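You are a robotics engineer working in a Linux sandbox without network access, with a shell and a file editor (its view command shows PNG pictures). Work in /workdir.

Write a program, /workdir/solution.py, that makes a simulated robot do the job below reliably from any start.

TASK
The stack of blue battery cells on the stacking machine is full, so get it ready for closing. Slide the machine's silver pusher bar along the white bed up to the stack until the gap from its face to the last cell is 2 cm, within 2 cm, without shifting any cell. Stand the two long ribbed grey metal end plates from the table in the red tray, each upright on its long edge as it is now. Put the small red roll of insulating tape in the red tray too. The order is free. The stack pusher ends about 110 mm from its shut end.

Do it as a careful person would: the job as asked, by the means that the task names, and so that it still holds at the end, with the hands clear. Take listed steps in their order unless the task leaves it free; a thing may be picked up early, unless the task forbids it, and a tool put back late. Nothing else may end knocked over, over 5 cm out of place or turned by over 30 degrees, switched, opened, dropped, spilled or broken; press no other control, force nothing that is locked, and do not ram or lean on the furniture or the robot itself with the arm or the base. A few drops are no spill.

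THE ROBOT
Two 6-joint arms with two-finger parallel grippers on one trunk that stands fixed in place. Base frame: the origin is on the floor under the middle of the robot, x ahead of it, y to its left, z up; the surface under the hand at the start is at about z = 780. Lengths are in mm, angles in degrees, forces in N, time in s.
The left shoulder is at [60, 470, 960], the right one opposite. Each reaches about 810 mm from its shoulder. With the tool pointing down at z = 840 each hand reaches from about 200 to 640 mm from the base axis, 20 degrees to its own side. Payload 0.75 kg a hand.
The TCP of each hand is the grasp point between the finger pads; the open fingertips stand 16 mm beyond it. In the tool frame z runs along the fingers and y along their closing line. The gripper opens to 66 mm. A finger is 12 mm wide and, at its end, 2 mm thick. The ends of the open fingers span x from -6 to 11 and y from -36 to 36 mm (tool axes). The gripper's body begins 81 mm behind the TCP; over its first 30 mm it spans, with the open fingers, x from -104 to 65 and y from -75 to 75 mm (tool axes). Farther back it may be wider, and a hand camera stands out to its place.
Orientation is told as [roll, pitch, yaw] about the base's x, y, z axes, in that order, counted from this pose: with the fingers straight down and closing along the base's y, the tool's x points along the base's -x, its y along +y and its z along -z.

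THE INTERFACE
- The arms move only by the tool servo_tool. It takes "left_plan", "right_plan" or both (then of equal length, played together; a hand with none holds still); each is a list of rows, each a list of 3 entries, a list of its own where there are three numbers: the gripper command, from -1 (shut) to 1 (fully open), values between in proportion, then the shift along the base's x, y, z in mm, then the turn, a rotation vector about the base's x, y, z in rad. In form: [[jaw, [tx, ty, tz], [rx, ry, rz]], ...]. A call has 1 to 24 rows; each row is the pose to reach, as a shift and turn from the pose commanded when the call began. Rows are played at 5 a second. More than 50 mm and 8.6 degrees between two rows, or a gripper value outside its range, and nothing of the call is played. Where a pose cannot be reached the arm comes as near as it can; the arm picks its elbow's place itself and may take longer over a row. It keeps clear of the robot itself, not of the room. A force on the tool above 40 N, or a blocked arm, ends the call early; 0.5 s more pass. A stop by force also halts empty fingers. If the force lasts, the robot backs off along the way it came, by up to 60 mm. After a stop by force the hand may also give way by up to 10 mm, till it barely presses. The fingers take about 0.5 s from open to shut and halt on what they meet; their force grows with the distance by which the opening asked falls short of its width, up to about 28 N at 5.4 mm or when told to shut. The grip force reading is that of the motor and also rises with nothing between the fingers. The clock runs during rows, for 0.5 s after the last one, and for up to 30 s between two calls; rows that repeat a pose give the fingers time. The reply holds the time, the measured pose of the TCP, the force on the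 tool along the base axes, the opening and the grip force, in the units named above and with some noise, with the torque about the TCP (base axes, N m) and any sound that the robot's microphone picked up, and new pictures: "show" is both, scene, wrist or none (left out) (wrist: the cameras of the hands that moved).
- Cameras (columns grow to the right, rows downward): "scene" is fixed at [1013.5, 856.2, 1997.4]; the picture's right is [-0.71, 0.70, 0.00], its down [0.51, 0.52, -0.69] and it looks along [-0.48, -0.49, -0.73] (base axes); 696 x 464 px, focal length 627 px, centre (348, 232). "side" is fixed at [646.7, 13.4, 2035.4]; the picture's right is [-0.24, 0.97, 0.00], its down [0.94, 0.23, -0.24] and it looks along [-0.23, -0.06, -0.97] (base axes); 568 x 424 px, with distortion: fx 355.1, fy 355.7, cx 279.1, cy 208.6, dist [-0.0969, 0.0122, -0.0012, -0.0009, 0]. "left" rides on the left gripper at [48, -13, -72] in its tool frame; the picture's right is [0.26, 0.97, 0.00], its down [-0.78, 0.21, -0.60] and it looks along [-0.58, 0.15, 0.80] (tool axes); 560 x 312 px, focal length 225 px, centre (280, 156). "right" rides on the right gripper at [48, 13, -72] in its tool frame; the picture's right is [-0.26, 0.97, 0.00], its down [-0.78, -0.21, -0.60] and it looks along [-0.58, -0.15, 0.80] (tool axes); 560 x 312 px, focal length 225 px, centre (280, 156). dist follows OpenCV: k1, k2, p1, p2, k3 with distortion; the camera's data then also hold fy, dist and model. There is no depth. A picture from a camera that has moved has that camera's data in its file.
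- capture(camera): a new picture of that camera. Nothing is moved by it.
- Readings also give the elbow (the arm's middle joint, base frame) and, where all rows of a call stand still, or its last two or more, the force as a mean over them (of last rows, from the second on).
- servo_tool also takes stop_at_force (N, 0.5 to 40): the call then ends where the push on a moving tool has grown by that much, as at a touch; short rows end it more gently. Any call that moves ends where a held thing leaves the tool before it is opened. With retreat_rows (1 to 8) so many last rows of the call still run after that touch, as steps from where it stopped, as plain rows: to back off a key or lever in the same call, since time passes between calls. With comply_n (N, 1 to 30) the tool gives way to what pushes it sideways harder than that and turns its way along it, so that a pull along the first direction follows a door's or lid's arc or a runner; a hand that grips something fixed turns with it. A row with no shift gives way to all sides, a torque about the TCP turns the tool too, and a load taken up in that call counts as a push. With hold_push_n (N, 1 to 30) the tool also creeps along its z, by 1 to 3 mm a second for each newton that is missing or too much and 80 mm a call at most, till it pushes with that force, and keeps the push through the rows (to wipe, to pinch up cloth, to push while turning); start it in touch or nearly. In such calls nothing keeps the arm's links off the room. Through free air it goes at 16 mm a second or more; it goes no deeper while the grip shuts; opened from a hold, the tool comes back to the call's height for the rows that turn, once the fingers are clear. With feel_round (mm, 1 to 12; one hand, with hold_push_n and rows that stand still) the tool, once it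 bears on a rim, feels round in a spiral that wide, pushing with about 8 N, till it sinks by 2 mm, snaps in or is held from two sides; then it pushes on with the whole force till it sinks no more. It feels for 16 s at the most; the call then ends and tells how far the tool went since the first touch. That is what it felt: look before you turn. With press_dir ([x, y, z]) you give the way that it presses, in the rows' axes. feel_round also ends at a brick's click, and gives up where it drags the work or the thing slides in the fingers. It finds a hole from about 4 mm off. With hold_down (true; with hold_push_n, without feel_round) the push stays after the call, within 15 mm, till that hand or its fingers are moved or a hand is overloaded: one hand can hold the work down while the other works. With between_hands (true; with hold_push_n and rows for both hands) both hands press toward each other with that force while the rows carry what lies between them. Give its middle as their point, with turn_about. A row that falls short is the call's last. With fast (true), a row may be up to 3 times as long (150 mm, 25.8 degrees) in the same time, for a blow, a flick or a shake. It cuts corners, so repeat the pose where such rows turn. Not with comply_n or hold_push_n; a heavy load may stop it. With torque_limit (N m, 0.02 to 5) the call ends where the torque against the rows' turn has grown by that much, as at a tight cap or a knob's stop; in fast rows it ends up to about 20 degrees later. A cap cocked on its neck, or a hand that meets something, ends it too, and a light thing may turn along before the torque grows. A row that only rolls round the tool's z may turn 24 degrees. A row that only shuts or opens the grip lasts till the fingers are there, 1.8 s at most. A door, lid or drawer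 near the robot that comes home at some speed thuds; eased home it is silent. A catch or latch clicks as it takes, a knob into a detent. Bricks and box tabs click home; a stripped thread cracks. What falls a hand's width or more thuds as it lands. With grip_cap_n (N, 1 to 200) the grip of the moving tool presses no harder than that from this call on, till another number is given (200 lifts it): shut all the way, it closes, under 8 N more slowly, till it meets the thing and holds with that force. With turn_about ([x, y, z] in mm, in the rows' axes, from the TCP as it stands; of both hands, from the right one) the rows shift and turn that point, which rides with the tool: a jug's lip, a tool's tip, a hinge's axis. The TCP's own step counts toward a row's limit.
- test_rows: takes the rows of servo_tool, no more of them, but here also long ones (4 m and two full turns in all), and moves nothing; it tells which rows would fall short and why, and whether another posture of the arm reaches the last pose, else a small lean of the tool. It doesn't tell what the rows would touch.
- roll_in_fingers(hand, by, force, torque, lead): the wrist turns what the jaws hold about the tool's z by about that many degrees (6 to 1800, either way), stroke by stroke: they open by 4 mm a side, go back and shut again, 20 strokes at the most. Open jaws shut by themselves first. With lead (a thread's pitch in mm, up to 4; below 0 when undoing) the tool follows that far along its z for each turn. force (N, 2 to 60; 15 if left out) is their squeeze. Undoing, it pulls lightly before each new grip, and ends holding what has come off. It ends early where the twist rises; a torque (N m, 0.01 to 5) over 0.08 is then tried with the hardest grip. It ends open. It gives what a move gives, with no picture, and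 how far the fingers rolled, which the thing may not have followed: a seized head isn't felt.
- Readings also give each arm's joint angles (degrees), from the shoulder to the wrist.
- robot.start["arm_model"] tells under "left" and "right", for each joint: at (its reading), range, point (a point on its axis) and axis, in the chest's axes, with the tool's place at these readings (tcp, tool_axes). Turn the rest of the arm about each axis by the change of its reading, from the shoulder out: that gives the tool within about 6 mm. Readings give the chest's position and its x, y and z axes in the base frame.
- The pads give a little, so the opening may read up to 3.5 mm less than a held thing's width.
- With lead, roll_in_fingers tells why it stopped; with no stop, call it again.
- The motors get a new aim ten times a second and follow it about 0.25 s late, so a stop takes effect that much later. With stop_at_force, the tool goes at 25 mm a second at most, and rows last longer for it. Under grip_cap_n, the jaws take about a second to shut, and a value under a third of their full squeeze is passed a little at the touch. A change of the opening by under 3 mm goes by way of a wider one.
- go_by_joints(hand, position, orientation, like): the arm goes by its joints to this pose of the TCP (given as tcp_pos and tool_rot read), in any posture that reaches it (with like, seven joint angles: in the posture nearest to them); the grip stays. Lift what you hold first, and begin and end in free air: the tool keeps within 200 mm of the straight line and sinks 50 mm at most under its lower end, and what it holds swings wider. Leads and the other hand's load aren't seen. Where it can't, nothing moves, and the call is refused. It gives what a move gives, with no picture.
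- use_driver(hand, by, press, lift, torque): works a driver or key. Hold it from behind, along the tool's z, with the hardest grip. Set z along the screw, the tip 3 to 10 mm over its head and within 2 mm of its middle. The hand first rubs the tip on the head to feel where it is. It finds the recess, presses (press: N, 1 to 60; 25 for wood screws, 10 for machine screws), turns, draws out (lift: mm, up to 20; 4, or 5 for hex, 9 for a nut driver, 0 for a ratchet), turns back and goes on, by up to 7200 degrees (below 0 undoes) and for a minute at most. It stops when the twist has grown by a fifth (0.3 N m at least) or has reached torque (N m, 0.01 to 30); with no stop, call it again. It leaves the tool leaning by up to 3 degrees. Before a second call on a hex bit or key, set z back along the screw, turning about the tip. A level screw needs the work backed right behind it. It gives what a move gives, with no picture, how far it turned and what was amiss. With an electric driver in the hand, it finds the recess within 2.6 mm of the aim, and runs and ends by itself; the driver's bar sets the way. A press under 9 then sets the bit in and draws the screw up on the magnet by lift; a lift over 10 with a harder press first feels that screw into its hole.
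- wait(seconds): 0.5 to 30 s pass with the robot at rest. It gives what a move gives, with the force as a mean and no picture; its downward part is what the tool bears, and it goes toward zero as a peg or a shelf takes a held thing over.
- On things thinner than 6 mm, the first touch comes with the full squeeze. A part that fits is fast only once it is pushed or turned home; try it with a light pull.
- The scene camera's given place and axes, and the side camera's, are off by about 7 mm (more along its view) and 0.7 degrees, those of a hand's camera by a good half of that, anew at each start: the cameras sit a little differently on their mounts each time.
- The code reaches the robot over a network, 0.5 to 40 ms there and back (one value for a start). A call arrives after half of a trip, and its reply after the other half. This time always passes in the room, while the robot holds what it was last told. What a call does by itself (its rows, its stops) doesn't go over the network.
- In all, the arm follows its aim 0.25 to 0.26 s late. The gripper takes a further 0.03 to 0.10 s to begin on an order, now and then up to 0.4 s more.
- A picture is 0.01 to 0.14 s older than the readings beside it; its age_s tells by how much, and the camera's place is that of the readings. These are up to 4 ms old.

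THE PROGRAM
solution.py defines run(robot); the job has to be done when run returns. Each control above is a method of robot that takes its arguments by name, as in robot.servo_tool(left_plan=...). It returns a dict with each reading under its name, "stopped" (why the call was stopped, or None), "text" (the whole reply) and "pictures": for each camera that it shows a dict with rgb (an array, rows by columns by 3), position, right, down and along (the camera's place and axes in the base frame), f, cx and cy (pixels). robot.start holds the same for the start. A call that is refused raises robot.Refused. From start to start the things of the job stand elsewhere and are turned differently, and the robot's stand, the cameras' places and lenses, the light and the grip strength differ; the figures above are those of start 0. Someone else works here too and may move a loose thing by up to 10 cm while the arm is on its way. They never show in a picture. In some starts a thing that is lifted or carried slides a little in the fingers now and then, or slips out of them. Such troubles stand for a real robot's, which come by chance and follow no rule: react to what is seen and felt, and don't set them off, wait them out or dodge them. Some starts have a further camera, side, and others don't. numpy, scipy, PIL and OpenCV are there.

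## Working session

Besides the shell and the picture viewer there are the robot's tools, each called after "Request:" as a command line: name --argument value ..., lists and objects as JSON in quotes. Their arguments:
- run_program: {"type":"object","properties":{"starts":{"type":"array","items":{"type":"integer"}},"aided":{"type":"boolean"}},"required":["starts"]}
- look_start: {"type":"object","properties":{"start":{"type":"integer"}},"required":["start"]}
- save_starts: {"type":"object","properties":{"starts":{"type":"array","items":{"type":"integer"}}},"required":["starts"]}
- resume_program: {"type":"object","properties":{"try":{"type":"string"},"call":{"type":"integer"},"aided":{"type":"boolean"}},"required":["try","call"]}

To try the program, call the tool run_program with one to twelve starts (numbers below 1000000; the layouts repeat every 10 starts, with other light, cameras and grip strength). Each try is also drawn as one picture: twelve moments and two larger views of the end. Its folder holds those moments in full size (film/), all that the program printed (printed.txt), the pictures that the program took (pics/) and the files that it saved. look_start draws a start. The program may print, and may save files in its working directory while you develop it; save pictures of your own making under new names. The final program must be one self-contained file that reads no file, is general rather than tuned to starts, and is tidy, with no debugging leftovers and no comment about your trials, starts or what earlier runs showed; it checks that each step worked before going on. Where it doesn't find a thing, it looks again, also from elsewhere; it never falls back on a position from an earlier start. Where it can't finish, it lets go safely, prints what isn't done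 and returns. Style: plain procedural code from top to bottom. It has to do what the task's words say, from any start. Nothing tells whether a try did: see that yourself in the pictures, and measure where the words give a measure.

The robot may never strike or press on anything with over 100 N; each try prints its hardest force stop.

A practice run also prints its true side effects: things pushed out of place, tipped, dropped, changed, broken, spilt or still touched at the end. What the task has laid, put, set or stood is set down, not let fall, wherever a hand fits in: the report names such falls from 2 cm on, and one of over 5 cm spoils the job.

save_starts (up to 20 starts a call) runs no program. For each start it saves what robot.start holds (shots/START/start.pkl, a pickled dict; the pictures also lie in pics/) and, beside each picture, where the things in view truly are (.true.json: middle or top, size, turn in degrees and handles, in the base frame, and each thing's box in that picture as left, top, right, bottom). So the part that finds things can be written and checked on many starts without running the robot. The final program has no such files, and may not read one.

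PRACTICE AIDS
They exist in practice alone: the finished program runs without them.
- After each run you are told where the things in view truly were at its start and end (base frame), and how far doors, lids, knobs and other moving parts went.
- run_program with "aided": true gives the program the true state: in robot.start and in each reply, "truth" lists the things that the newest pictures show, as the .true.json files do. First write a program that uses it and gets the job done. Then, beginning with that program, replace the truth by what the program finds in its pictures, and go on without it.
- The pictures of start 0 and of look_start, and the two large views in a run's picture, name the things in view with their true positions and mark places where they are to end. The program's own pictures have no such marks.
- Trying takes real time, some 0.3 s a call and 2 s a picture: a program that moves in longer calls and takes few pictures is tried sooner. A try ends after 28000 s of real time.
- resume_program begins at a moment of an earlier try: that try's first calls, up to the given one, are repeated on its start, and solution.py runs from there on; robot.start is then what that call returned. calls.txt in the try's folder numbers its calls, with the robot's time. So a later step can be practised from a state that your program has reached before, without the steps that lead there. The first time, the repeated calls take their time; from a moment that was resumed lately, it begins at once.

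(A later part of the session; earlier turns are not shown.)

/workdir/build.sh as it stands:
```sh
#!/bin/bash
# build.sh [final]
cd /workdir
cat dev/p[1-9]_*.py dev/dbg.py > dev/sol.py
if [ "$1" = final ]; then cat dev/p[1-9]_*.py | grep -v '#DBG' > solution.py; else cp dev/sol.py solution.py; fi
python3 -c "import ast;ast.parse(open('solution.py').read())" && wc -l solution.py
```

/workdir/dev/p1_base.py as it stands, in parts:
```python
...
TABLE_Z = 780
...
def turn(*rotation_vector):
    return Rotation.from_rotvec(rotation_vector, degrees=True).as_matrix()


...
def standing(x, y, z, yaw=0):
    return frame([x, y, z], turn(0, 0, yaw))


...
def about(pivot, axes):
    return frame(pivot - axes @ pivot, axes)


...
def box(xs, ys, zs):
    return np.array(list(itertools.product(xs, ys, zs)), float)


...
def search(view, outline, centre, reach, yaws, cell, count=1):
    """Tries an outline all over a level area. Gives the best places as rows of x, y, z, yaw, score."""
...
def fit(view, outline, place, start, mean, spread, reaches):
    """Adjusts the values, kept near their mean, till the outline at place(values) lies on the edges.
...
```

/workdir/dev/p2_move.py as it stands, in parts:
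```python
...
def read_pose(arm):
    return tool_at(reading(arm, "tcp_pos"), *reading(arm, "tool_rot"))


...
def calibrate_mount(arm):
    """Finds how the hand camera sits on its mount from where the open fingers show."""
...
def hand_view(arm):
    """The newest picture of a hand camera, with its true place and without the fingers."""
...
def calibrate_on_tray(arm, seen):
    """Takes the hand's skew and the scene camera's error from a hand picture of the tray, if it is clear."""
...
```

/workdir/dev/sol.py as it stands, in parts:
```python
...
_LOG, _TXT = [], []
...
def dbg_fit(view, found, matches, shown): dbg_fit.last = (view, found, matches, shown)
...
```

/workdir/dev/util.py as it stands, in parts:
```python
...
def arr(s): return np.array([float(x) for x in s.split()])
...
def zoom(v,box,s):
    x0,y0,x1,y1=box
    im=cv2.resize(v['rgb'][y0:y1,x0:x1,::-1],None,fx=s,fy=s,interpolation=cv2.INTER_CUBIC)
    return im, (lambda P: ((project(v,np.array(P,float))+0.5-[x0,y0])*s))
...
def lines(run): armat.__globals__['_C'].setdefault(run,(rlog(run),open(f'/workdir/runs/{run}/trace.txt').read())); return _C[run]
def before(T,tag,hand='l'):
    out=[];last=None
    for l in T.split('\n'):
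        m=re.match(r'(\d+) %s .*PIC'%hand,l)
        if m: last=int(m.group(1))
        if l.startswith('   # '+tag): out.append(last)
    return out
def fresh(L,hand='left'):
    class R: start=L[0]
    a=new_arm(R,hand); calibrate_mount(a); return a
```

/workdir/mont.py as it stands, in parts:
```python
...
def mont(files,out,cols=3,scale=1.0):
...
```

```bash
cd /workdir && cat dev/p3_job.py
```

```text
# ---------------------------------------------------------------- room for the fingers

def finger_room(tool, opening, tray, plates=()):
    """How near the outer sides of the fingers come to the tray's walls and to the plates."""
    back = np.linspace(0, 80, 17)
    points = apply(tool, np.vstack([
        np.column_stack([2 + edge * (5 + 0.3 * back), side * (opening / 2 + 2 + 0.45 * back), 15 - back])
        for edge in (-1, 1) for side in (-1, 1)]))
    local = seen_from(tray, points)
    beside = abs((abs(local[:, :2]) - TRAY_HALF).max(1) + TRAY_WALL / 2) - TRAY_WALL / 2
    room = np.maximum(beside, local[:, 2] - TRAY_HEIGHT).min()
    for plate in plates:
        local = seen_from(plate, points)
        beside = (abs(local[:, :2]) - PLATE_HALF).max(1)
        room = min(room, np.maximum(beside, local[:, 2] - PLATE_HEIGHT).min())
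    return room


# ---------------------------------------------------------------- holding things

def check_hold(arm):
    """Looks at what the hand holds and notes how it now sits in the fingers. Gives its pose."""
    load, view = arm["load"], look(arm)
    if abs(reading(arm, "opening") - load["width"]) > 6:
        raise Trouble(f"the {load['name']} is not between the fingers")
    tool = true_pose(arm)

    def slid(values):
        return frame(values[:3], turn(*values[3:])) @ load["pose"]

    fits = []
    for x, z, swing in sorted(box((0, -7, 7), (0, 6, 12), (0, -6, 6, -12, 12)), key=np.linalg.norm):
        fits.append(fit(view, load["outline"], lambda values: tool @ slid(values), [x, 0, z, 0, swing, 0],
                        np.zeros(6), [8, 2, 8, 1.5, 8, 1.5], (10, 6, 3, 2)))
        if fits[-1][1] > 0.75:
            break
    values, match, _ = max(fits, key=lambda each: each[1])
    trace("hold", values, match, len(fits))  #DBG
    if match > 0.45:
        load["pose"] = slid(values)
    trace("held at", apply(tool @ load["pose"], [0, 0, load["body"][:, 2].mean()]), heading((tool @ load["pose"])[:, 0]), tilt_of(tool @ load["pose"]))  #DBG
    return tool @ load["pose"]


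def lowest_point(arm, tool):
    return apply(tool @ arm["load"]["pose"], arm["load"]["body"])[:, 2].min()


def with_load_at(arm, tool, z):
    """The tool pose, raised or lowered so that the lowest point of the load is at that height."""
    return raised(tool, z - lowest_point(arm, tool))


def pick_up(arm, thing, grip, load):
    """Lowers the fingers round a thing, shuts them and lifts it a little."""
    if creep(arm, grip) > 6:
        raise Trouble(f"the fingers met something on the way down to the {load['name']}")
    arm["load"] = dict(load, pose=np.linalg.inv(true_pose(arm)) @ thing)
    set_jaws(arm, 0, grip_cap_n=200)
    check_hold(arm)
    creep(arm, raised(grip, 15))
    check_hold(arm)


def let_go(arm, opening):
    set_jaws(arm, opening)
    arm["load"] = None
    creep(arm, raised(true_pose(arm), 45), 15)


def put_down_safely(arm):
    """After a failed step: lowers what is still held till it bears, and opens the fingers."""
    if arm["load"] is not None and reading(arm, "opening") > 2:
        creep(arm, with_load_at(arm, true_pose(arm), arm["table"] - 2), 8)
        let_go(arm, min(FULL_OPENING, reading(arm, "opening") + 14))
    arm["load"] = None


# ---------------------------------------------------------------- the tape

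def toward_left_arm(tray):
    """The tray's pose, turned so that its y points to the side that the left arm reaches best."""
    return tray if seen_from(tray, [60, 470, 0])[1] > 0 else tray @ standing(0, 0, 0, 180)


def seek_tape(arm, world):
    """Looks for the tape where the fixed cameras suggest, then all over the table."""
    tray, spots = tray_pose(arm, world), []
    view = fixed_view(arm["robot"])
    for outline in (whole_tape_outline, tape_outline):
        found = search(view, outline, [400, 0, TABLE_Z], (250, 600), [0], 2)[0]
        trace("scene tape", found)  #DBG
        if found[4] > 0.55:
            spots.append(found[:2])
    spots += [tray[:2, 3], *box((330, 480), (-150, -320, -490), [0])[:, :2]]
    for spot in spots:
        point = np.array([*spot, TABLE_Z])
        tape = find_tape(arm, look_at(arm, point, 210, bearing(arm, point)), tray, spot, 220)
        if tape is not None:
            return tape
    raise Trouble("the tape is not found")


def tape_grip(arm, tape, side, lean, tray, plates=()):
    """The best way to pinch the roll's wall with the finger of that side in the hole, and its merit."""
    best, ahead = (-np.inf, None), bearing(arm, tape[:3, 3])
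    for swing in range(-90, 91, 15):
        grip = tool_at(tape[:3, 3] + [0, 0, 19], 0, -lean, ahead + swing) @ standing(-2, -23.5 * side, 0)
        if reachable(arm, grip, 10) and reachable(arm, raised(grip, 75), 10):
            merit = min(finger_room(grip, 34, tray, plates), 20) - abs(swing) / 30 - lean / 5
            best = max(best, (merit, grip), key=lambda each: each[0])
    return best


def tape_place(arm, side, lean, tray):
    """The best tool pose to set the tape down by the tray's far wall, and its merit."""
    spots = [toward_left_arm(tray) @ standing(along, TAPE_LANE, TRAY_WALL) for along in (-100, -50, 0, 50, 100)]
    spots.sort(key=lambda spot: np.linalg.norm(spot[:3, 3] - arm["shoulder"]))
    return max((tape_grip(arm, spot, side, lean, tray) for spot in spots), key=lambda each: each[0])


def stow_tape(arm, world):
    """One try at putting the tape in the tray. Tells whether it was there already."""
    tape, tray = seek_tape(arm, world), tray_pose(arm, world)
    if in_tray(tray, tape[:3, 3]) and seen_from(toward_left_arm(tray), tape[:3, 3])[1] < TAPE_LANE + 14:
        return True
    ways = {(side, lean): tape_grip(arm, tape, side, lean, tray)[0] + tape_place(arm, side, lean, tray)[0]
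            for side in (1, -1) for lean in (0, 10, 20, 30)}
    side, lean = max(ways, key=ways.get)
    trace("tape way", side, lean, ways[side, lean])  #DBG
    if ways[side, lean] == -np.inf:
        raise Trouble("the tape or the tray is out of reach")
    grip = tape_grip(arm, tape, side, lean, tray)[1]
    move(arm, raised(grip, 90))
    arm["opening"] = 34
    move(arm, raised(grip, 55), 0.4)
    close_up = find_tape(arm, look(arm), tray, tape[:3, 3], 16)
    if close_up is None:
        raise Trouble("the tape has moved")
    grip = standing(*(close_up - tape)[:3, 3]) @ grip
    pick_up(arm, close_up, grip, {"name": "tape", "outline": tape_outline, "body": TAPE_BODY, "width": 14})

    carry_z = arm["table"] + TRAY_HEIGHT + 18
    creep(arm, with_load_at(arm, grip, carry_z), 30)
    for _ in range(3):
        place = tape_place(arm, side, lean, tray)[1]
        if place is None:
            raise Trouble("the tray is out of reach")
        move(arm, with_load_at(arm, place, carry_z + 6), 0.5)
        before, tray = tray, tray_pose(arm, world)
        if np.allclose(before, tray):
            break
    check_hold(arm)
    creep(arm, with_load_at(arm, place, tray[2, 3] + TRAY_WALL + 15), 20)
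    check_hold(arm)
    if creep(arm, with_load_at(arm, place, tray[2, 3] + TRAY_WALL - 1), 8) > 12:
        raise Trouble("the tape does not come down to the tray's floor")
    let_go(arm, 30)
    return False


# ---------------------------------------------------------------- the end plates

def seek_plates(arm, world, count):
    """Looks over the table, from one place after another, for upright plates outside the tray."""
    tray, plates = tray_pose(arm, world), []
    for x, y, yaw in ((340, 410, -90), (400, 420, 0), (440, 400, -70), (380, 560, 0), (400, 260, -30)):
        view = look_at(arm, np.array([x, y, TABLE_Z + PLATE_HEIGHT]), 250, yaw)
        for plate in find_plates(arm, view, [x, y], 190):
            if not in_tray(tray, plate[:3, 3]) and all(apart(plate, other) > 24 for other in plates):
                plates.append(plate)
        if len(plates) >= count:
            break
    if not plates:
        raise Trouble("no upright end plate is found on the table")
    return plates


def look_into_tray(arm, world):
    """The tray's pose, the plates that stand in it, and the tape if it shows there."""
    tray = toward_left_arm(tray_pose(arm, world))
    middle = apply(tray, [0, 10, PLATE_HEIGHT])
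    ahead = bearing(arm, middle)
    along = ahead + wrap(heading(tray[:, 0]) - ahead, 180)
    view = look_at(arm, middle, 220, along)
    yaws = along + np.append(np.arange(-30, 31, 2), np.arange(150, 211, 2))
    plates = find_plates(arm, view, middle, 100, yaws, TRAY_WALL)
    trace("tray", tray[:3, 3], heading(tray[:, 0]), *refine(arm, view, tray_outline, [*tray[:3, 3], heading(tray[:, 0])], (8, 4, 2)))  #DBG
    return tray, [plate for plate in plates if in_tray(tray, plate[:3, 3])], find_tape(arm, view, tray, middle, 170)


def free_lane(tray, plates, tape):
    """Where across the tray the next plate has room, with the fingers beside it."""
    taken = [seen_from(tray, plate[:3, 3])[1] for plate in plates]
    taken.append(TAPE_LANE if tape is None else seen_from(tray, tape[:3, 3])[1])
    lanes = np.arange(-68, 69)
    room = np.minimum(abs(lanes[:, None] - taken).min(1), LANE_WIDTH)
    if room.max() < LANE_WIDTH - 10:
        raise Trouble("there is no room for an end plate in the tray")
    return lanes[(100 * room - abs(lanes - FIRST_PLATE_LANE)).argmax()]


def plate_grip(end, lean):
    """The tool's pose in the frame of a plate that it grips across the middle."""
    return tool_at([0, 0, PLATE_HEIGHT - 24], 0, lean, end) @ standing(-2, 0, -8)


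def plan_plate(arm, plate, slot):
    """Chooses a grip that the arm can bring from the plate to its slot with little turning."""
    ways = {}
    for end, lean, flip in itertools.product((0, 180), (0, -10, 10, -20, 20, -30, 30), (0, 180)):
        pick, place = plate @ plate_grip(end, lean), slot @ standing(0, 0, 0, flip) @ plate_grip(end, lean)
        if all(reachable(arm, raised(pose, up), 12) for pose in (pick, place) for up in (0, 100)):
            first, last = (tool_angles(arm, pose)[2] for pose in (pick, place))
            ways[end, lean] = min(ways.get((end, lean), np.inf),
                                  abs(last - first) + 4 * abs(lean) + abs(first + 45) / 2 + abs(last + 45) / 2)
    if not ways:
        raise Trouble("an end plate or the tray is out of reach")
    trace("plate way", min(ways, key=ways.get))  #DBG
    return plate_grip(*min(ways, key=ways.get))


def over_slot(arm, slot, z):
    """The tool pose that holds the plate upright over its slot, with its foot at that height."""
    poses = [with_load_at(arm, slot @ standing(0, 0, 0, flip) @ np.linalg.inv(arm["load"]["pose"]), z)
             for flip in (0, 180)]
    poses = [pose for pose in poses if reachable(arm, pose)]
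    if not poses:
        raise Trouble("the tray is out of reach")
    now = tool_angles(arm, true_pose(arm))[2]
    return min(poses, key=lambda pose: abs(tool_angles(arm, pose)[2] - now) + abs(tool_angles(arm, pose)[2] + 45) / 2)


def lower_into_slot(arm, world, slot):
    """Stands the held plate in the tray. If an end catches on the rim, it lifts and tries further along."""
    for _ in range(5):
        tray = toward_left_arm(tray_pose(arm, world))
        move(arm, over_slot(arm, tray @ slot, tray[2, 3] + PLATE_HEIGHT + 26), 0.5)
        check_hold(arm)
        if not np.allclose(tray, toward_left_arm(tray_pose(arm, world))):
            continue
        for height in (TRAY_HEIGHT + 14, TRAY_HEIGHT - 18):
            short = creep(arm, over_slot(arm, tray @ slot, tray[2, 3] + height), 10)
            plate = check_hold(arm)
        lean = -np.degrees(plate[:3, 2] @ tray[:3, 0])
        trace("lean", lean, short, seen_from(tray, plate[:3, 3]))  #DBG
        if short < 8 and abs(lean) < 3.5:
            creep(arm, over_slot(arm, tray @ slot, tray[2, 3] + TRAY_WALL - 2), 10)
            check_hold(arm)
            trace("foot", lowest_point(arm, true_pose(arm)) - tray[2, 3] - TRAY_WALL)  #DBG
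            if lowest_point(arm, true_pose(arm)) < tray[2, 3] + TRAY_WALL + 10:
                return
        creep(arm, with_load_at(arm, true_pose(arm), tray[2, 3] + TRAY_HEIGHT + 10), 15)
        slot = standing(-9 * np.sign(lean), 0, 0) @ slot
    raise Trouble("the end plate does not come down to the tray's floor")


def stow_plate(arm, world):
    """One try at standing one more plate in the tray. Tells whether both were there already."""
    tray, stowed, tape = look_into_tray(arm, world)
    if len(stowed) == 2:
        return True
    slot = standing(0, free_lane(tray, stowed, tape), TRAY_WALL)
    plates = seek_plates(arm, world, 2 - len(stowed))
    plate = max(plates, key=lambda each: each[0, 3])
    grip = plan_plate(arm, plate, tray @ slot)
    travel(arm, raised(plate @ grip, 100))
    arm["opening"] = 42
    move(arm, raised(plate @ grip, 55), 0.4)
    close_up = find_plates(arm, look(arm), plate[:3, 3], 14, heading(plate[:, 0]) + np.arange(-6, 7))
    if not close_up:
        raise Trouble("the end plate has moved")
    plate = close_up[0]
    pick_up(arm, plate, plate @ grip, {"name": "end plate", "outline": plate_outline, "body": PLATE_BODY, "width": 26})

    lifted = with_load_at(arm, plate @ grip, arm["table"] + PLATE_HEIGHT + 18)
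    creep(arm, lifted, 25)
    clear_of_machine = standing(min(0, 370 - plate[0, 3]), 0, 8) @ lifted
    if reachable(arm, clear_of_machine):
        move(arm, clear_of_machine, 0.5)
    check_hold(arm)
    lower_into_slot(arm, world, slot)
    let_go(arm, 42)
    set_jaws(arm, 66); look(arm); trace('closeview')  #DBG
    return False
```

```bash
cd /workdir && cat dev/p4_push.py dev/p5_run.py dev/dbg.py dev/util.py dev/common.py; ls dev runs
```

```text
# ---------------------------------------------------------------- the pusher

def find_gap(arm, view):
    """The stack's pose and its gap to the pusher, if both show in a hand picture, else None."""
    eye, pivot = view["pose"][:3, 3], true_pose(arm)[:3, 3]
    ahead = np.array([950, eye[1], arm["table"] + BED_HEIGHT])
    shift, score = sweep(view, stack_outline, standing(*ahead),
                         box(range(-60, 61, 20), range(-270, 31, 3), range(-42, 43, 3)))
    start = np.append(ahead + shift, np.zeros(4))
    values, match, shown = fit(
        view, stack_outline, lambda each: about(pivot, turn(*-each[4:])) @ standing(*each[:4]),
        start, [*start[:2], ahead[2], 0, 0, 0, 0], [40, 40, 2, 0.5, 1.5, 1.5, 1.5], (4, 3, 2, 2))
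    trace("stack", shift, score, values, match, shown)  #DBG
    if score < 0.4 or match < 0.4:
        return None
    stack = standing(*values[:4])
    as_seen = about(pivot, turn(*-values[4:])) @ stack
    shift, score = sweep(view, pusher_outline, as_seen, box([0], range(0, 300, 2), range(-12, 13, 2)))
    shift, match, shown = fit(view, pusher_outline, lambda each: as_seen @ standing(*each),
                              shift, shift, [3, 10, 5], (3, 2))
    trace("pusher", shift, score, match, shown)  #DBG
    return (stack, shift[1]) if score > 0.65 and match > 0.45 else None


def measure_gap(arm, world):
    """Looks into the machine, from one place along it after another, till the gap shows."""
    for y in (*world["gap_at"], 235, 300, 100, 170, 370, 30):
        poses = [tool_at([x, y, TABLE_Z + 315], 0, -20, -15) for x in range(540, 300, -20)]
        travel(arm, next((pose for pose in poses if reachable(arm, pose, 25)), poses[-1]))
        found = find_gap(arm, look(arm))
        if found is not None:
            return found
    raise Trouble("the gap between the pusher and the stack is not in view")


def close_pusher(arm, world):
    """One try at sliding the pusher by its fin. Tells whether the gap was right already."""
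    stack, gap = measure_gap(arm, world)
    way, slack = WANTED_GAP - gap, 3
    if abs(way) < 9:
        return True
    # The fingers slide along the fin as they push, so that the arm swings without stretching.
    slide = max(-way / 4, 0)
    start = tool_at(apply(stack, PUSHER_FIN + [slide, gap, 0]), 0, -45, heading(stack[:, 0]))
    move(arm, standing(-15, 0, 70) @ start)
    if creep(arm, start, 20) > 8:
        raise Trouble("the fingers met something on the way down to the pusher")
    thickness = set_jaws(arm, 0, grip_cap_n=10)
    try:
        if not 2 < thickness < 10:
            raise Trouble("the pusher's fin is not between the fingers")
        set_jaws(arm, thickness + 2 * slack, grip_cap_n=200)
        world["gap_at"] = [stack[1, 3] + WANTED_GAP / 2]
        shift = stack[:3, :3] @ [-slide, way + 2 * slack * np.sign(way), 0]
        creep(arm, standing(*shift) @ true_pose(arm), 15, most_lead=45)
    finally:
        eased = arm["aim"].copy()
        eased[:2, 3] = read_pose(arm)[:2, 3]
        play(arm, eased, 0.3)
        set_jaws(arm, FULL_OPENING)
        play(arm, standing(-15, 0, 80) @ eased, 0.5)
    return False


# ---------------------------------------------------------------- the job

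def keep_trying(step, arm, world, tries):
    """Repeats a step till it finds its work done. Gives None then, else what went wrong last."""
    trouble = "it could not be confirmed"
    for _ in range(tries):
        try:
            put_down_safely(arm)
            if arm["scene_offset"] is None:
                calibrate_on_tray(arm, world)
            if step(arm, world):
                return None
        except (Trouble, arm["robot"].Refused) as error:
            trouble = str(error)
            trace("TROUBLE", step.__name__, trouble)  #DBG
    return trouble


def run(robot):
    left, right = new_arm(robot, "left"), new_arm(robot, "right")
    world = {"scene_tray": None, "gap_at": []}
    calibrate_mount(left)
    calibrate_mount(right)
    for name, step, arm, tries in (("putting the tape in the tray", stow_tape, right, 6),
                                   ("standing the end plates in the tray", stow_plate, left, 6),
                                   ("sliding the pusher up to the stack", close_pusher, left, 4)):
        trouble = keep_trying(step, arm, world, tries)
        if trouble:
            print(f"Not done: {name} ({trouble}).")
        put_down_safely(arm)
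        park(arm)


# ---- development wrapper
import pickle as _pk, traceback as _tb
np.set_printoptions(precision=1, suppress=True, linewidth=200)
_LOG, _TXT = [], []
def _f(a):
    if isinstance(a, (float, np.floating)): return '%.2f' % a
    if isinstance(a, np.ndarray): return '[' + ' '.join(('%.2f' if abs(x) < 1 else '%.1f') % x for x in a.ravel()) + ']'
    return str(a)
def trace(*a): _TXT.append('   # ' + ' '.join(map(_f, a)))
def dbg_fit(view, found, matches, shown): dbg_fit.last = (view, found, matches, shown)
class _Robot:
    def __init__(s, r): s.r = r; s.start = r.start; s.Refused = r.Refused; s.keep('start', {}, r.start)
    def keep(s, name, k, r):
        q = dict(r); q['pictures'] = {c: dict(p, rgb=cv2.imencode('.png', p['rgb'])[1]) for c, p in (r.get('pictures') or {}).items()}
        _LOG.append((name, k, q))
    def __getattr__(s, name):
        def call(**k):
            r = getattr(s.r, name)(**k); s.keep(name, k, r)
            h = 'left' if 'left_plan' in k else 'right' if 'right_plan' in k else None
            t = f'{len(_LOG)-1} '
            if h:
                p = np.array(r[h + '_tcp_pos'])
                t += f"{h[0]} t{r['clock']:.0f} d{_f(np.array(k[h+'_plan'][-1][1]).round())} p{_f(p)} r{_f(np.array(r[h+'_tool_rot']))} F{np.round(r[h+'_wrist_force']).astype(int)} o{r[h+'_opening']}".replace('.00', '').replace('.0 ', ' ')
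                if r.get('pictures'):
                    t += ' PIC'
                    tt = [u for u in r.get('truth', []) if u['name'] in ('ribbed end plate', 'insulating tape')]
                    if tt:
                        u = min(tt, key=lambda u: np.linalg.norm(p - u['centre'])); t += f" TRUE {u['name'][-5:]} {u['centre']} {u['yaw']} {u['tilt']}"
                    t += ''.join(f" PUSH {u['now']}" for u in r.get('truth', []) if u['name'] == 'stack pusher' and p[0] > 390 and p[2] > 950)
                t += ' '.join(' !' + l for l in r['text'].split('\n') if not l.startswith(('left_', 'right_', 'chest', 'clock', 'left joints', 'right joints', 'stops so far')))
            else: t += name + ' ' + str(k)
            _TXT.append(t)
            return r
        return call
_run = run
def run(robot):
    try: _run(_Robot(robot))
    except Exception: _TXT.append(_tb.format_exc()); print(_TXT[-1][-600:])
    finally:
        _pk.dump(_LOG, open('log.pkl', 'wb')); open('trace.txt', 'w').write('\n'.join(_TXT) + '\n')
import sys; sys.path[:0]=['/workdir','/workdir/dev']
from common import rlog
from mont import mont
import sol, numpy as np, cv2, re, glob
from sol import *
def arr(s): return np.array([float(x) for x in s.split()])
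_C={}
def armat(run,i,hand='left'):
    if run not in _C: _C[run]=(rlog(run),open(sorted(glob.glob(f'/workdir/runs/{run}'))[-1]+'/trace.txt').read())
    L,T=_C[run]
    mount=arr(re.findall(r'mount %s \[(.*?)\]'%hand,T)[-1]); cal=arr(re.findall(r'calibrate %s \[(.*?)\]'%hand,T)[-1])
    side=1 if hand=='left' else -1
    return dict(hand=hand,reply=L[i],mount=mount,skew=cal[4:],table=cal[2],side=side,shoulder=np.array([60,470*side,960.]),load=None)
def zoom(v,box,s):
    x0,y0,x1,y1=box
    im=cv2.resize(v['rgb'][y0:y1,x0:x1,::-1],None,fx=s,fy=s,interpolation=cv2.INTER_CUBIC)
    return im, (lambda P: ((project(v,np.array(P,float))+0.5-[x0,y0])*s))
def seg(im,f,edges,col=(0,255,255)):
    for a,b in f(edges): cv2.line(im,tuple(a.round().astype(int).tolist()),tuple(b.round().astype(int).tolist()),col,1)
def truth_of(r,name): return [u for u in r.get('truth',[]) if u['name']==name]
def lines(run): armat.__globals__['_C'].setdefault(run,(rlog(run),open(f'/workdir/runs/{run}/trace.txt').read())); return _C[run]
def before(T,tag,hand='l'):
    out=[];last=None
    for l in T.split('\n'):
        m=re.match(r'(\d+) %s .*PIC'%hand,l)
        if m: last=int(m.group(1))
        if l.startswith('   # '+tag): out.append(last)
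    return out
def fresh(L,hand='left'):
    class R: start=L[0]
    a=new_arm(R,hand); calibrate_mount(a); return a
dev:
dbg.py
fing.py
fits.pkl
lib0.py
mounts.npy
mposes.npy
p1_base.py
p2_move.py
p3_job.py
p4_push.py
p5_run.py
sol.py
t1.py
t10.py
t11.py
t12.py
t13.py
t14.py
t2.py
t3.py
t4.py
t5.py
t6.py
t7.py
t8.py
t9.py
util.py
v1.py

runs:
002_start0
003_start0
003_start2
003_start9
004_start0
004_start9
005_start1
005_start3
005_start4
006_start1
006_start5
007_start10
007_start2
007_start3
007_start6
007_start7
007_start8cat: dev/common.py: No such file or directory
```

```bash
cd /workdir && cat common.py mont.py dev/t13.py dev/t14.py dev/t8.py dev/t12.py; ls runs/007_start8 runs/007_start8/pics | head -40; grep -n "calibrate\|TROUBLE" runs/007_*/trace.txt
```

```text
import pickle,json,glob,numpy as np,cv2
def load(i):
    s=pickle.load(open(f'/workdir/shots/{i}/start.pkl','rb'))
    th=[]
    for f in sorted(glob.glob(f'/workdir/shots/{i}/pics/*.true.json')):
        for t in json.load(open(f))['things']:
            if not any(t['name']==u['name'] and t.get('centre')==u.get('centre') for u in th): th.append(t)
    return s,th
def project(p,P):
    P=np.asarray(P,float)-p['position']
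    z=P@p['along']; x=P@p['right']/z; y=P@p['down']/z
    if p.get('dist') is not None:
        k1,k2,p1,p2,k3=p['dist']; r=x*x+y*y; g=1+r*(k1+r*(k2+r*k3))
        x,y=x*g+2*p1*x*y+p2*(r+2*x*x),y*g+p1*(r+2*y*y)+2*p2*x*y
    return np.stack([p['cx']+p['f']*x,p['cy']+p.get('fy',p['f'])*y],-1)
def ortho(p,z,x0,x1,y0,y1,res=1.0):
    X,Y=np.meshgrid(np.arange(x0,x1,res),np.arange(y0,y1,res),indexing='ij')
    uv=project(p,np.stack([X,Y,np.full_like(X,z,dtype=float)],-1)).astype(np.float32)-0.5
    return cv2.remap(p['rgb'],uv[...,0],uv[...,1],cv2.INTER_CUBIC)
def grid(im,x0,y0,res,step=50):
    im=im[:,:,::-1].copy()
    for x in range(int(np.ceil(x0/step))*step,int(x0+im.shape[0]*res),step):
        r=int((x-x0)/res); cv2.line(im,(0,r),(8,r),(0,255,255)); cv2.putText(im,str(x),(10,r+4),0,.35,(0,255,255))
        for y in range(int(np.ceil(y0/step))*step,int(y0+im.shape[1]*res),step):
            cv2.circle(im,(int((y-y0)/res),r),1,(0,255,255),-1)
    for y in range(int(np.ceil(y0/step))*step,int(y0+im.shape[1]*res),step):
        c=int((y-y0)/res); cv2.line(im,(c,0),(c,8),(0,255,255)); cv2.putText(im,str(y),(c-10,20),0,.35,(0,255,255))
    return im
def runlog(name): return pickle.load(open(f'/workdir/runs/{name}/log.pkl','rb'))
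def rlog(name):
    import glob
    L=pickle.load(open(sorted(glob.glob(f'/workdir/runs/{name}'))[-1]+'/log.pkl','rb'))
    for n,k,r in L:
        for p in r['pictures'].values(): p['rgb']=cv2.imdecode(p['rgb'],1)
    return [r for n,k,r in L]
import sys,glob,cv2,numpy as np
def mont(files,out,cols=3,scale=1.0):
    ims=[]
    for f in files:
        im=cv2.imread(f) if isinstance(f,str) else f
        if ims: im=cv2.resize(im,ims[0].shape[1::-1],interpolation=cv2.INTER_CUBIC)
        else: im=cv2.resize(im,None,fx=scale,fy=scale,interpolation=cv2.INTER_CUBIC if scale>1 else cv2.INTER_AREA)
        if isinstance(f,str): cv2.putText(im,f.split('/')[-1][:-4],(5,im.shape[0]-6),0,.5,(0,255,255),1)
        ims.append(im)
    while len(ims)%cols: ims.append(ims[0]*0)
    cv2.imwrite(out,np.vstack([np.hstack(ims[k:k+cols]) for k in range(0,len(ims),cols)]))
if __name__=='__main__':
    mont(sys.argv[3:],'/workdir/pics/a.png',int(sys.argv[1]),float(sys.argv[2]))
from util import *
from multiprocessing import Pool
def one(run):
    L,T=lines(run); a=fresh(L); o=[]
    seen=arr(re.findall(r'scene tray \[(.*?)\]',T)[0]); tt=truth_of(L[0],'reject tray')[0]; TT=standing(*tt['centre'][:2],780,wrap(tt['yaw']+45,180)-45)
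    est=[]
    for i in (before(T,'calibrate left')[0],*before(T,'tray [')[:2]):
        a['reply']=L[i]
        if a['mount'] is None: calibrate_mount(a)
        calibrate_on_tray(a,seen); est.append(seen_from(TT,(seen+a['scene_offset'])[:3])); o.append(f"{est[-1]} sk{a['skew']}")
    o.append('b%.1f'%dbg_fit.bias)
    s=seen+a['scene_offset']; o.append('\n    close')
    for i in before(T,'closeview'):
        a['reply']=L[i]; q,m,sh=refine(a,hand_view(a),tray_outline,s,(10,6,3,2,2)); o.append(f"{seen_from(TT,q[:3])} {q[4:6]}")
    o.append('need')
    H=before(T,'held at')
    for i in before(T,'lean')[:2]:
        i=H[H.index(i)-1]; a['reply']=L[i]; tool=true_pose(a); u=min(truth_of(L[i],'ribbed end plate'),key=lambda u:np.linalg.norm(tool[:3,3]-u['centre']))
        h=re.search(r'\n%d l.*\n.*\n   # held at \[(.*?)\] (\S+)'%i,T); P=standing(*arr(h.group(1))-[0,0,36],float(h.group(2))); lp=np.linalg.inv(tool)@P; v=hand_view(a)
        f=max((fit(v,plate_outline,lambda q:tool@frame(q[:3],turn(*q[3:]))@lp,[x,0,z,0,0,0],np.zeros(6),[8,2,8,1.5,8,1.5],(10,6,3,2)) for x,z in ((0,0),(3,0),(-3,0))),key=lambda e:e[1])
        c=apply(tool@frame(f[0][:3],turn(*f[0][3:]))@lp,[0,0,36]); o.append(f"{(c-u['centre'])@TT[:3,:3]}")
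    return run+' '+' '.join(o)
if __name__=='__main__':
    runs=[r.split('/')[-1] for g in sys.argv[1:] for r in sorted(glob.glob('/workdir/runs/'+g))]
    for r in Pool(4).map(one,runs): print(re.sub(r' +',' ',r))
from util import *
ims=[]
for run,tag in (('007_start10','calibrate left'),('005_start4','tray ['),('006_start5','tray ['),('007_start3','calibrate left')):
    L,T=lines(run); a=fresh(L); seen=arr(re.findall(r'scene tray \[(.*?)\]',T)[0])
    a['reply']=L[before(T,tag)[0]]; calibrate_on_tray(a,seen); print(sol._TXT[-1])
    _,found,m,sh=dbg_fit.last; v=hand_view(a); b=(100,0,460,312); im,f=zoom(v,b,2.3)
    P=standing(*seen+a['scene_offset']); seg(im,f,apply(P,tray_outline(seen_from(P,v['pose'][:3,3]))['red']),(255,0,0))
    for p,k,s in zip(found,m,sh):
        if s: cv2.circle(im,tuple(((p+0.5-b[:2])*2.3).astype(int).tolist()),1,(0,255,255) if k else (0,255,0),-1)
    ims.append(im)
mont(ims,'/workdir/pics/a.png',2,1)
from util import *
for run in sys.argv[1:]:
  for run in sorted(glob.glob('/workdir/runs/'+run)):
    run=run.split('/')[-1]; L=rlog(run)
    for i,r in enumerate(L):
        if i and 'left' in r['pictures'] and r['left_tool_rot'][1]<-7 and r['left_tcp_pos'][2]>1060 and r['left_tcp_pos'][0]>390:
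            a=armat(run,i); find_gap(a,hand_view(a)); print(run,i,[u['now'] for u in r.get('truth',[]) if u['name']=='stack pusher'],*[t.strip(' #') for t in sol._TXT]); sol._TXT.clear()
from util import *
ims=[]
for run,i in eval(sys.argv[1]):
    a=armat(run,i); v=hand_view(a); F=[]
    sol.dbg_fit=lambda *x:F.append(x)
    find_gap(a,v); print(*sol._TXT); sol._TXT.clear()
    b=(130,90,380,250); im,f=zoom(v,b,3.5)
    for _,found,m,sh in F:
        for p,k,s in zip(found,m,sh):
            if s: cv2.circle(im,tuple(((p+0.5-b[:2])*3.5).astype(int).tolist()),2,(0,255,255) if k else (0,0,255),-1)
    ims.append(im)
mont(ims,'/workdir/pics/a.png',2,0.9)
runs/007_start8:
calls.txt
film
film.png
log.pkl
pics
printed.txt
solution.py
trace.txt

runs/007_start8/pics:
000_left.json
000_left.png
000_right.json
000_right.png
000_scene.json
000_scene.png
000_side.json
000_side.png
001_scene.json
001_scene.png
003_right.json
003_right.png
004_scene.json
004_scene.png
005_scene.json
005_scene.png
006_scene.json
006_scene.png
008_right.json
008_right.png
009_scene.json
009_scene.png
012_right.json
012_right.png
020_right.json
020_right.png
028_right.json
028_right.png
033_scene.json
runs/007_start10/trace.txt:7:   # calibrate right [394.8 107.0 781.8 171.7 0.73 -0.14 -2.4] 0.93 0.72
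runs/007_start10/trace.txt:85:   # calibrate left [382.6 91.6 781.2 171.6 0.17 -0.11 0.64] 0.88 0.73
runs/007_start10/trace.txt:323:   # TROUBLE stow_plate the end plate does not come down to the tray's floor
runs/007_start10/trace.txt:348:   # TROUBLE stow_plate no upright end plate is found on the table
runs/007_start10/trace.txt:367:   # TROUBLE stow_plate no upright end plate is found on the table
runs/007_start10/trace.txt:386:   # TROUBLE stow_plate no upright end plate is found on the table
runs/007_start10/trace.txt:405:   # TROUBLE stow_plate no upright end plate is found on the table
runs/007_start2/trace.txt:7:   # calibrate right [352.6 67.8 780.3 89.8 1.2 0.47 2.3] 0.96 0.84
runs/007_start2/trace.txt:89:   # calibrate left [343.3 71.5 781.4 89.8 0.38 -1.1 2.1] 0.97 0.73
runs/007_start3/trace.txt:7:   # calibrate right [387.6 109.5 779.5 8.3 1.4 4.5 -1.1] 0.93 0.69
runs/007_start3/trace.txt:87:   # calibrate left [390.6 77.1 784.8 8.6 -0.85 2.7 -6.5] 0.91 0.67
runs/007_start3/trace.txt:287:   # TROUBLE stow_plate no upright end plate is found on the table
runs/007_start3/trace.txt:309:   # TROUBLE stow_plate no upright end plate is found on the table
runs/007_start3/trace.txt:331:   # TROUBLE stow_plate no upright end plate is found on the table
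runs/007_start3/trace.txt:353:   # TROUBLE stow_plate no upright end plate is found on the table
runs/007_start3/trace.txt:407:   # TROUBLE close_pusher the left hand was stopped: out of reach
runs/007_start3/trace.txt:409:   # TROUBLE close_pusher the left arm was stopped: stopped in row 3 (left hand): the force on the tool passed its limit at 40 N (the readings are from after the stop); the commanded pose is now the measured one
runs/007_start6/trace.txt:7:   # calibrate right [373.2 46.0 779.9 172.2 1.2 -1.0 0.32] 0.93 0.69
runs/007_start6/trace.txt:79:   # calibrate left [367.3 46.6 784.0 172.3 0.41 -2.3 -2.3] 0.99 0.70
runs/007_start6/trace.txt:318:   # TROUBLE close_pusher the left hand was stopped: stopped in row 2 (left hand): the force on the tool passed its limit at 40 N (the readings are from after the stop); the commanded pose is now the measured one
runs/007_start6/trace.txt:327:   # TROUBLE close_pusher the left hand was stopped: stopped in row 1 (left hand): the force on the tool passed its limit at 40 N (the readings are from after the stop); the commanded pose is now the measured one
runs/007_start6/trace.txt:343:   # TROUBLE close_pusher the left hand was stopped: stopped in row 3 (left hand): the force on the tool passed its limit at 40 N (the readings are from after the stop); the commanded pose is now the measured one
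runs/007_start7/trace.txt:7:   # calibrate right [403.4 50.2 780.0 165.0 2.3 -1.5 -0.07] 0.91 0.71
runs/007_start7/trace.txt:85:   # calibrate left [393.6 42.9 784.1 164.9 -3.4 3.2 1.4] 0.98 0.67
runs/007_start7/trace.txt:284:   # TROUBLE stow_plate no upright end plate is found on the table
runs/007_start7/trace.txt:306:   # TROUBLE stow_plate no upright end plate is found on the table
runs/007_start7/trace.txt:326:   # TROUBLE stow_plate no upright end plate is found on the table
runs/007_start7/trace.txt:348:   # TROUBLE stow_plate no upright end plate is found on the table
runs/007_start8/trace.txt:7:   # calibrate right [383.7 64.8 782.7 23.3 -2.4 -3.0 5.8] 0.99 0.65
runs/007_start8/trace.txt:85:   # calibrate left [389.4 58.3 784.7 23.5 -2.1 3.3 2.5] 0.95 0.61
runs/007_start8/trace.txt:364:   # TROUBLE close_pusher the left hand was stopped: stopped in row 4 (left hand): the force on the tool passed its limit at 40 N (the readings are from after the stop); the commanded pose is now the measured one
```

View /workdir/start0/pics/000_scene.png

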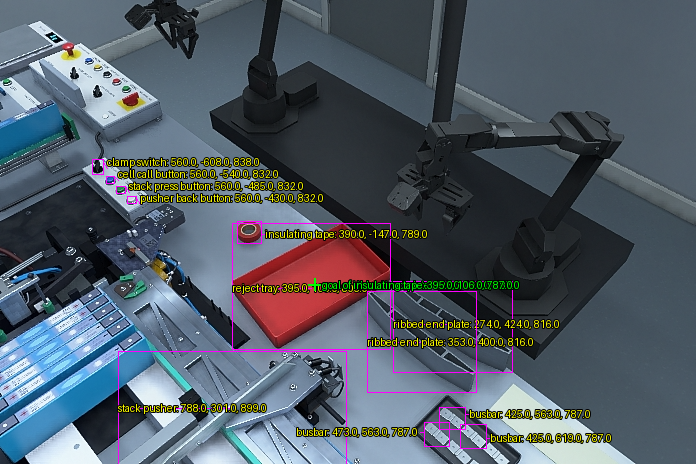

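```bash
cd /workdir && ./build.sh && cat > dev/t15.py <<'E'
from util import *
from multiprocessing import Pool
import time
def starts_of(a,seen):
    view, pivot = hand_view(dict(a, skew=np.zeros(3))), read_pose(a)[:3, 3]
    middle, starts = [*seen[:2], TABLE_Z], []
    for skew in box((-5, -2.5, 0, 2.5, 5), (-5, -2.5, 0, 2.5, 5), [0]):
        skewed = dict(view, pose=about(pivot, turn(*skew)) @ view["pose"])
        found = search(skewed, tray_outline, middle, 70, seen[3] + np.arange(-9, 10, 3), 6)[0]
        starts.append([*found[:4], *skew, found[4]])
    starts.sort(key=lambda e:-e[7])
    return view,pivot,middle,starts
def one(run):
    L,T=lines(run); o=[]
    seen=arr(re.findall(r'scene tray \[(.*?)\]',T)[0])
    for hand,i in [('right',before(T,'calibrate right','r')[0]),('left',before(T,'calibrate left')[0])]+[('left',i) for i in before(T,'tray [')[:3]]:
        a=fresh(L,hand); a['reply']=L[i]
        if a['mount'] is None: calibrate_mount(a)
        view,pivot,middle,starts=starts_of(a,seen); res=[]
        for s in starts[:3]:
            for R in ((18,12,8,5,3,2,2),(8,5,3,2,2)):
                v,m,sh=fit(view, tray_outline, lambda each: about(pivot, turn(*-each[4:])) @ standing(*each[:4]), s[:7], [*middle, seen[3], 0, 0, 0],[40, 40, 4, 0.7, 4, 4, 3], R)
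                res.append((m,sh,v))
        b=max(res,key=lambda e:e[0])
        o.append(f"{run} {hand[0]}{i} {b[2]} m{b[0]:.2f} s{b[1]:.2f} | "+' '.join(f"{m:.2f}/{np.linalg.norm(v[:3]-b[2][:3]):.0f}" for m,sh,v in res if np.linalg.norm(v[:3]-b[2][:3])>2))
    return o
if __name__=='__main__':
    runs=[r.split('/')[-1] for g in sys.argv[1:] for r in sorted(glob.glob('/workdir/runs/'+g))]
    for r in Pool(2).map(one,runs): print(re.sub(r' +',' ','\n'.join(r)))
E
cd dev && time python3 t15.py '00[67]*' '005_start[34]'
```

```text
999 solution.py
006_start1 r3 [346. 66.5 782.8 89.5 -2.5 -1.7 -3.1] m1.00 s0.81 | 0.80/12 0.80/12
006_start1 l58 [347.9 77.9 784.7 89.3 0.4 -3.2 -0.1] m1.00 s0.78 | 
006_start1 l62 [345.6 75.3 782.9 89.3 -0.1 -3.4 -0.7] m1.00 s0.89 | 
006_start1 l120 [345.6 76.7 782.8 89.3 0.1 -3.5 -0.6] m1.00 s0.90 | 
006_start1 l178 [345.1 76.1 782.1 89.3 0. -3.4 -0.6] m0.99 s0.91 | 
006_start5 r3 [413.9 66.6 782.4 174.2 -0.4 0.6 -0.2] m1.00 s0.66 | 
006_start5 l58 [419.7 55.1 781.2 174.2 -2.9 0.7 0.1] m1.00 s0.77 | 0.50/69
006_start5 l62 [424.4 55. 779.3 174.2 -2.6 1.4 0.3] m1.00 s0.83 | 
006_start5 l124 [423.9 55.5 779.1 174.2 -2.5 1.4 0.3] m0.99 s0.82 | 
006_start5 l180 [424.1 54.4 778.9 174.2 -2.8 1.5 0.2] m0.97 s0.82 | 
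007_start10 r3 [396.1 106.4 779.9 171.7 0.4 -0.2 -2.4] m0.94 s0.73 | 0.59/29 0.63/28
007_start10 l57 [388.5 101.5 779.8 171.5 2.5 -1.2 0.9] m1.00 s0.72 | 
007_start10 l61 [391.2 105.8 781.2 171.5 3.2 -1.5 1.3] m1.00 s0.89 | 
007_start10 l121 [391.4 106.3 781.1 171.5 3.4 -1.4 1.2] m0.97 s0.88 | 
007_start10 l209 [391.2 104.7 780.7 171.5 3. -1.4 1.3] m0.94 s0.89 | 
007_start2 r3 [353.6 68.3 780.7 89.8 1.1 0.4 2.4] m1.00 s0.84 | 
007_start2 l61 [346.4 72.7 779.8 89.8 0.6 -1.7 2.2] m1.00 s0.73 | 
007_start2 l65 [345.6 71.5 779.4 89.8 0.1 -2. 2. ] m1.00 s0.92 | 
007_start2 l126 [345.4 71.2 779.6 89.8 0.1 -2. 2. ] m0.99 s0.93 | 
007_start2 l189 [346. 70.2 780.1 89.8 -0.1 -2.1 2. ] m1.00 s0.91 | 
007_start3 r3 [386.4 122.1 781.3 8.3 3.5 5. -0.9] m0.93 s0.71 | 0.67/57
007_start3 l59 [390.6 82.7 780. 8.7 0.6 3. -6.5] m0.99 s0.67 | 
007_start3 l63 [388.4 83.8 779.4 8.7 2. 1.9 -6.8] m1.00 s0.77 | 
007_start3 l121 [387.9 84.9 779.4 8.7 2.2 2.3 -6.8] m0.99 s0.72 | 
007_start3 l175 [387.7 84.3 779.7 8.7 2.1 2.1 -6.8] m0.98 s0.77 | 
007_start6 r3 [372.3 51.3 779.1 172.2 1.8 -0.6 0.5] m0.94 s0.69 | 
007_start6 l51 [369.3 47.6 781.7 172.3 0.7 -2.4 -2.2] m1.00 s0.70 | 0.35/32
007_start6 l55 [370.4 48. 782. 172.3 0.3 -2.8 -2.1] m1.00 s0.84 | 
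007_start6 l118 [370.4 47.5 782.1 172.3 0.1 -2.8 -2.2] m0.99 s0.83 | 
007_start6 l171 [370.3 48. 781.8 172.3 0.1 -2.8 -2.1] m0.98 s0.83 | 
007_start7 r3 [402.7 50.1 781. 165. 2.4 -1.1 0. ] m0.95 s0.71 | 0.84/18 0.79/22 0.84/18 0.83/18 0.84/18
007_start7 l57 [398.7 49.5 780.2 164.9 -1.7 2.3 1.5] m1.00 s0.67 | 
007_start7 l61 [398.3 52.2 779.9 164.9 -0.8 2.7 1.7] m1.00 s0.86 | 
007_start7 l116 [399.2 52.4 780. 164.9 -0.8 2.5 1.7] m0.98 s0.82 | 
007_start7 l171 [399.4 51.6 780. 164.9 -1. 2.6 1.7] m0.97 s0.83 | 
007_start8 r3 [384.5 64.2 780.7 23.3 -2.9 -3. 5.9] m1.00 s0.65 | 
007_start8 l57 [390.4 57.1 780.9 23.5 -2. 3.2 2.5] m1.00 s0.62 | 
007_start8 l61 [417. 64.8 785.9 23.5 -1.4 1.4 1.9] m0.77 s0.83 | 0.57/42 0.57/43 0.52/35 0.51/33
007_start8 l127 [385.9 56.9 784.8 23.4 -1.1 3.6 3.2] m0.91 s0.72 | 0.74/32 0.73/32 0.89/4 0.74/32 0.75/32
007_start8 l185 [386.3 56. 784.2 23.5 -1.4 3.6 3. ] m0.88 s0.72 | 0.85/4 0.53/69 0.40/54 0.53/69 0.46/36
005_start3 r3 [387.1 121.8 781.4 8.3 3.5 4.8 -1.1] m0.92 s0.71 | 0.89/15 0.69/52
005_start3 l65 [389.7 83.2 780. 8.7 0.5 3.1 -6.6] m1.00 s0.67 | 
005_start3 l69 [387.8 85.7 779.8 8.7 1.8 1.9 -7.1] m1.00 s0.78 | 
005_start3 l123 [388.2 86. 779.6 8.7 1.8 2.1 -7. ] m1.00 s0.77 | 
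005_start4 r3 [412.2 103.7 780.6 172.1 -2. -5.3 0.3] m1.00 s0.62 | 0.88/26 0.88/26 0.80/29 0.64/27 0.84/29
005_start4 l63 [411.4 111.8 780.9 172.1 -1.4 0.2 -0.8] m1.00 s0.69 | 
005_start4 l67 [414.7 116.8 781.1 172.1 -0.3 -0.2 -0.5] m1.00 s0.89 | 
005_start4 l122 [415.4 116.5 781.2 172.1 -0.3 -0.2 -0.5] m0.97 s0.88 | 
005_start4 l175 [414.5 115.4 780.9 172.1 -0.6 -0.1 -0.5] m0.98 s0.91 | 
real	0m17.703s
user	0m27.873s
sys	0m1.429s
```

```bash
cd /workdir/dev && cat > t14.py <<'E'
from util import *
ims=[]
for run,i,hand in eval(sys.argv[1]):
    L,T=lines(run); a=fresh(L,hand); seen=arr(re.findall(r'scene tray \[(.*?)\]',T)[0])
    a['reply']=L[i]; F=[]; sol.dbg_fit=lambda *x:F.append(x); sol.dbg_fit.bias=0
    calibrate_on_tray(a,seen); print(seen, sol._TXT[-1])
    _,found,m,sh=F[-1]; v=hand_view(a); b=(100,0,460,312); im,f=zoom(v,b,2.0)
    for p,k,s in zip(found,m,sh):
        if s: cv2.circle(im,tuple(((p+0.5-b[:2])*2.0).astype(int).tolist()),2,(0,255,255) if k else (0,255,0),-1)
    ims.append(im)
mont(ims,'/workdir/pics/a.png',2,1)
E
python3 t14.py "(('007_start8',61,'left'),('007_start8',127,'left'),('007_start3',3,'right'),('007_start7',3,'right'))"
```

```text
[383.6  75.4 764.1  23.6]    # calibrate left [417.0 64.8 785.9 23.5 -1.4 1.4 1.9] 0.77 0.83 -0.16
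[383.6  75.4 764.1  23.6]    # calibrate left [417.4 63.9 785.8 23.5 -1.7 1.4 1.9] 0.74 0.84 -0.17
[402.5  95.6 786.4   8.3]    # calibrate right [386.4 122.1 781.3 8.3 3.5 5.0 -0.92] 0.93 0.71 0.03
[404.5  45.  783.9 165. ]    # calibrate right [406.8 67.6 777.8 165.0 4.2 -1.8 0.05] 0.84 0.73 0.15
```

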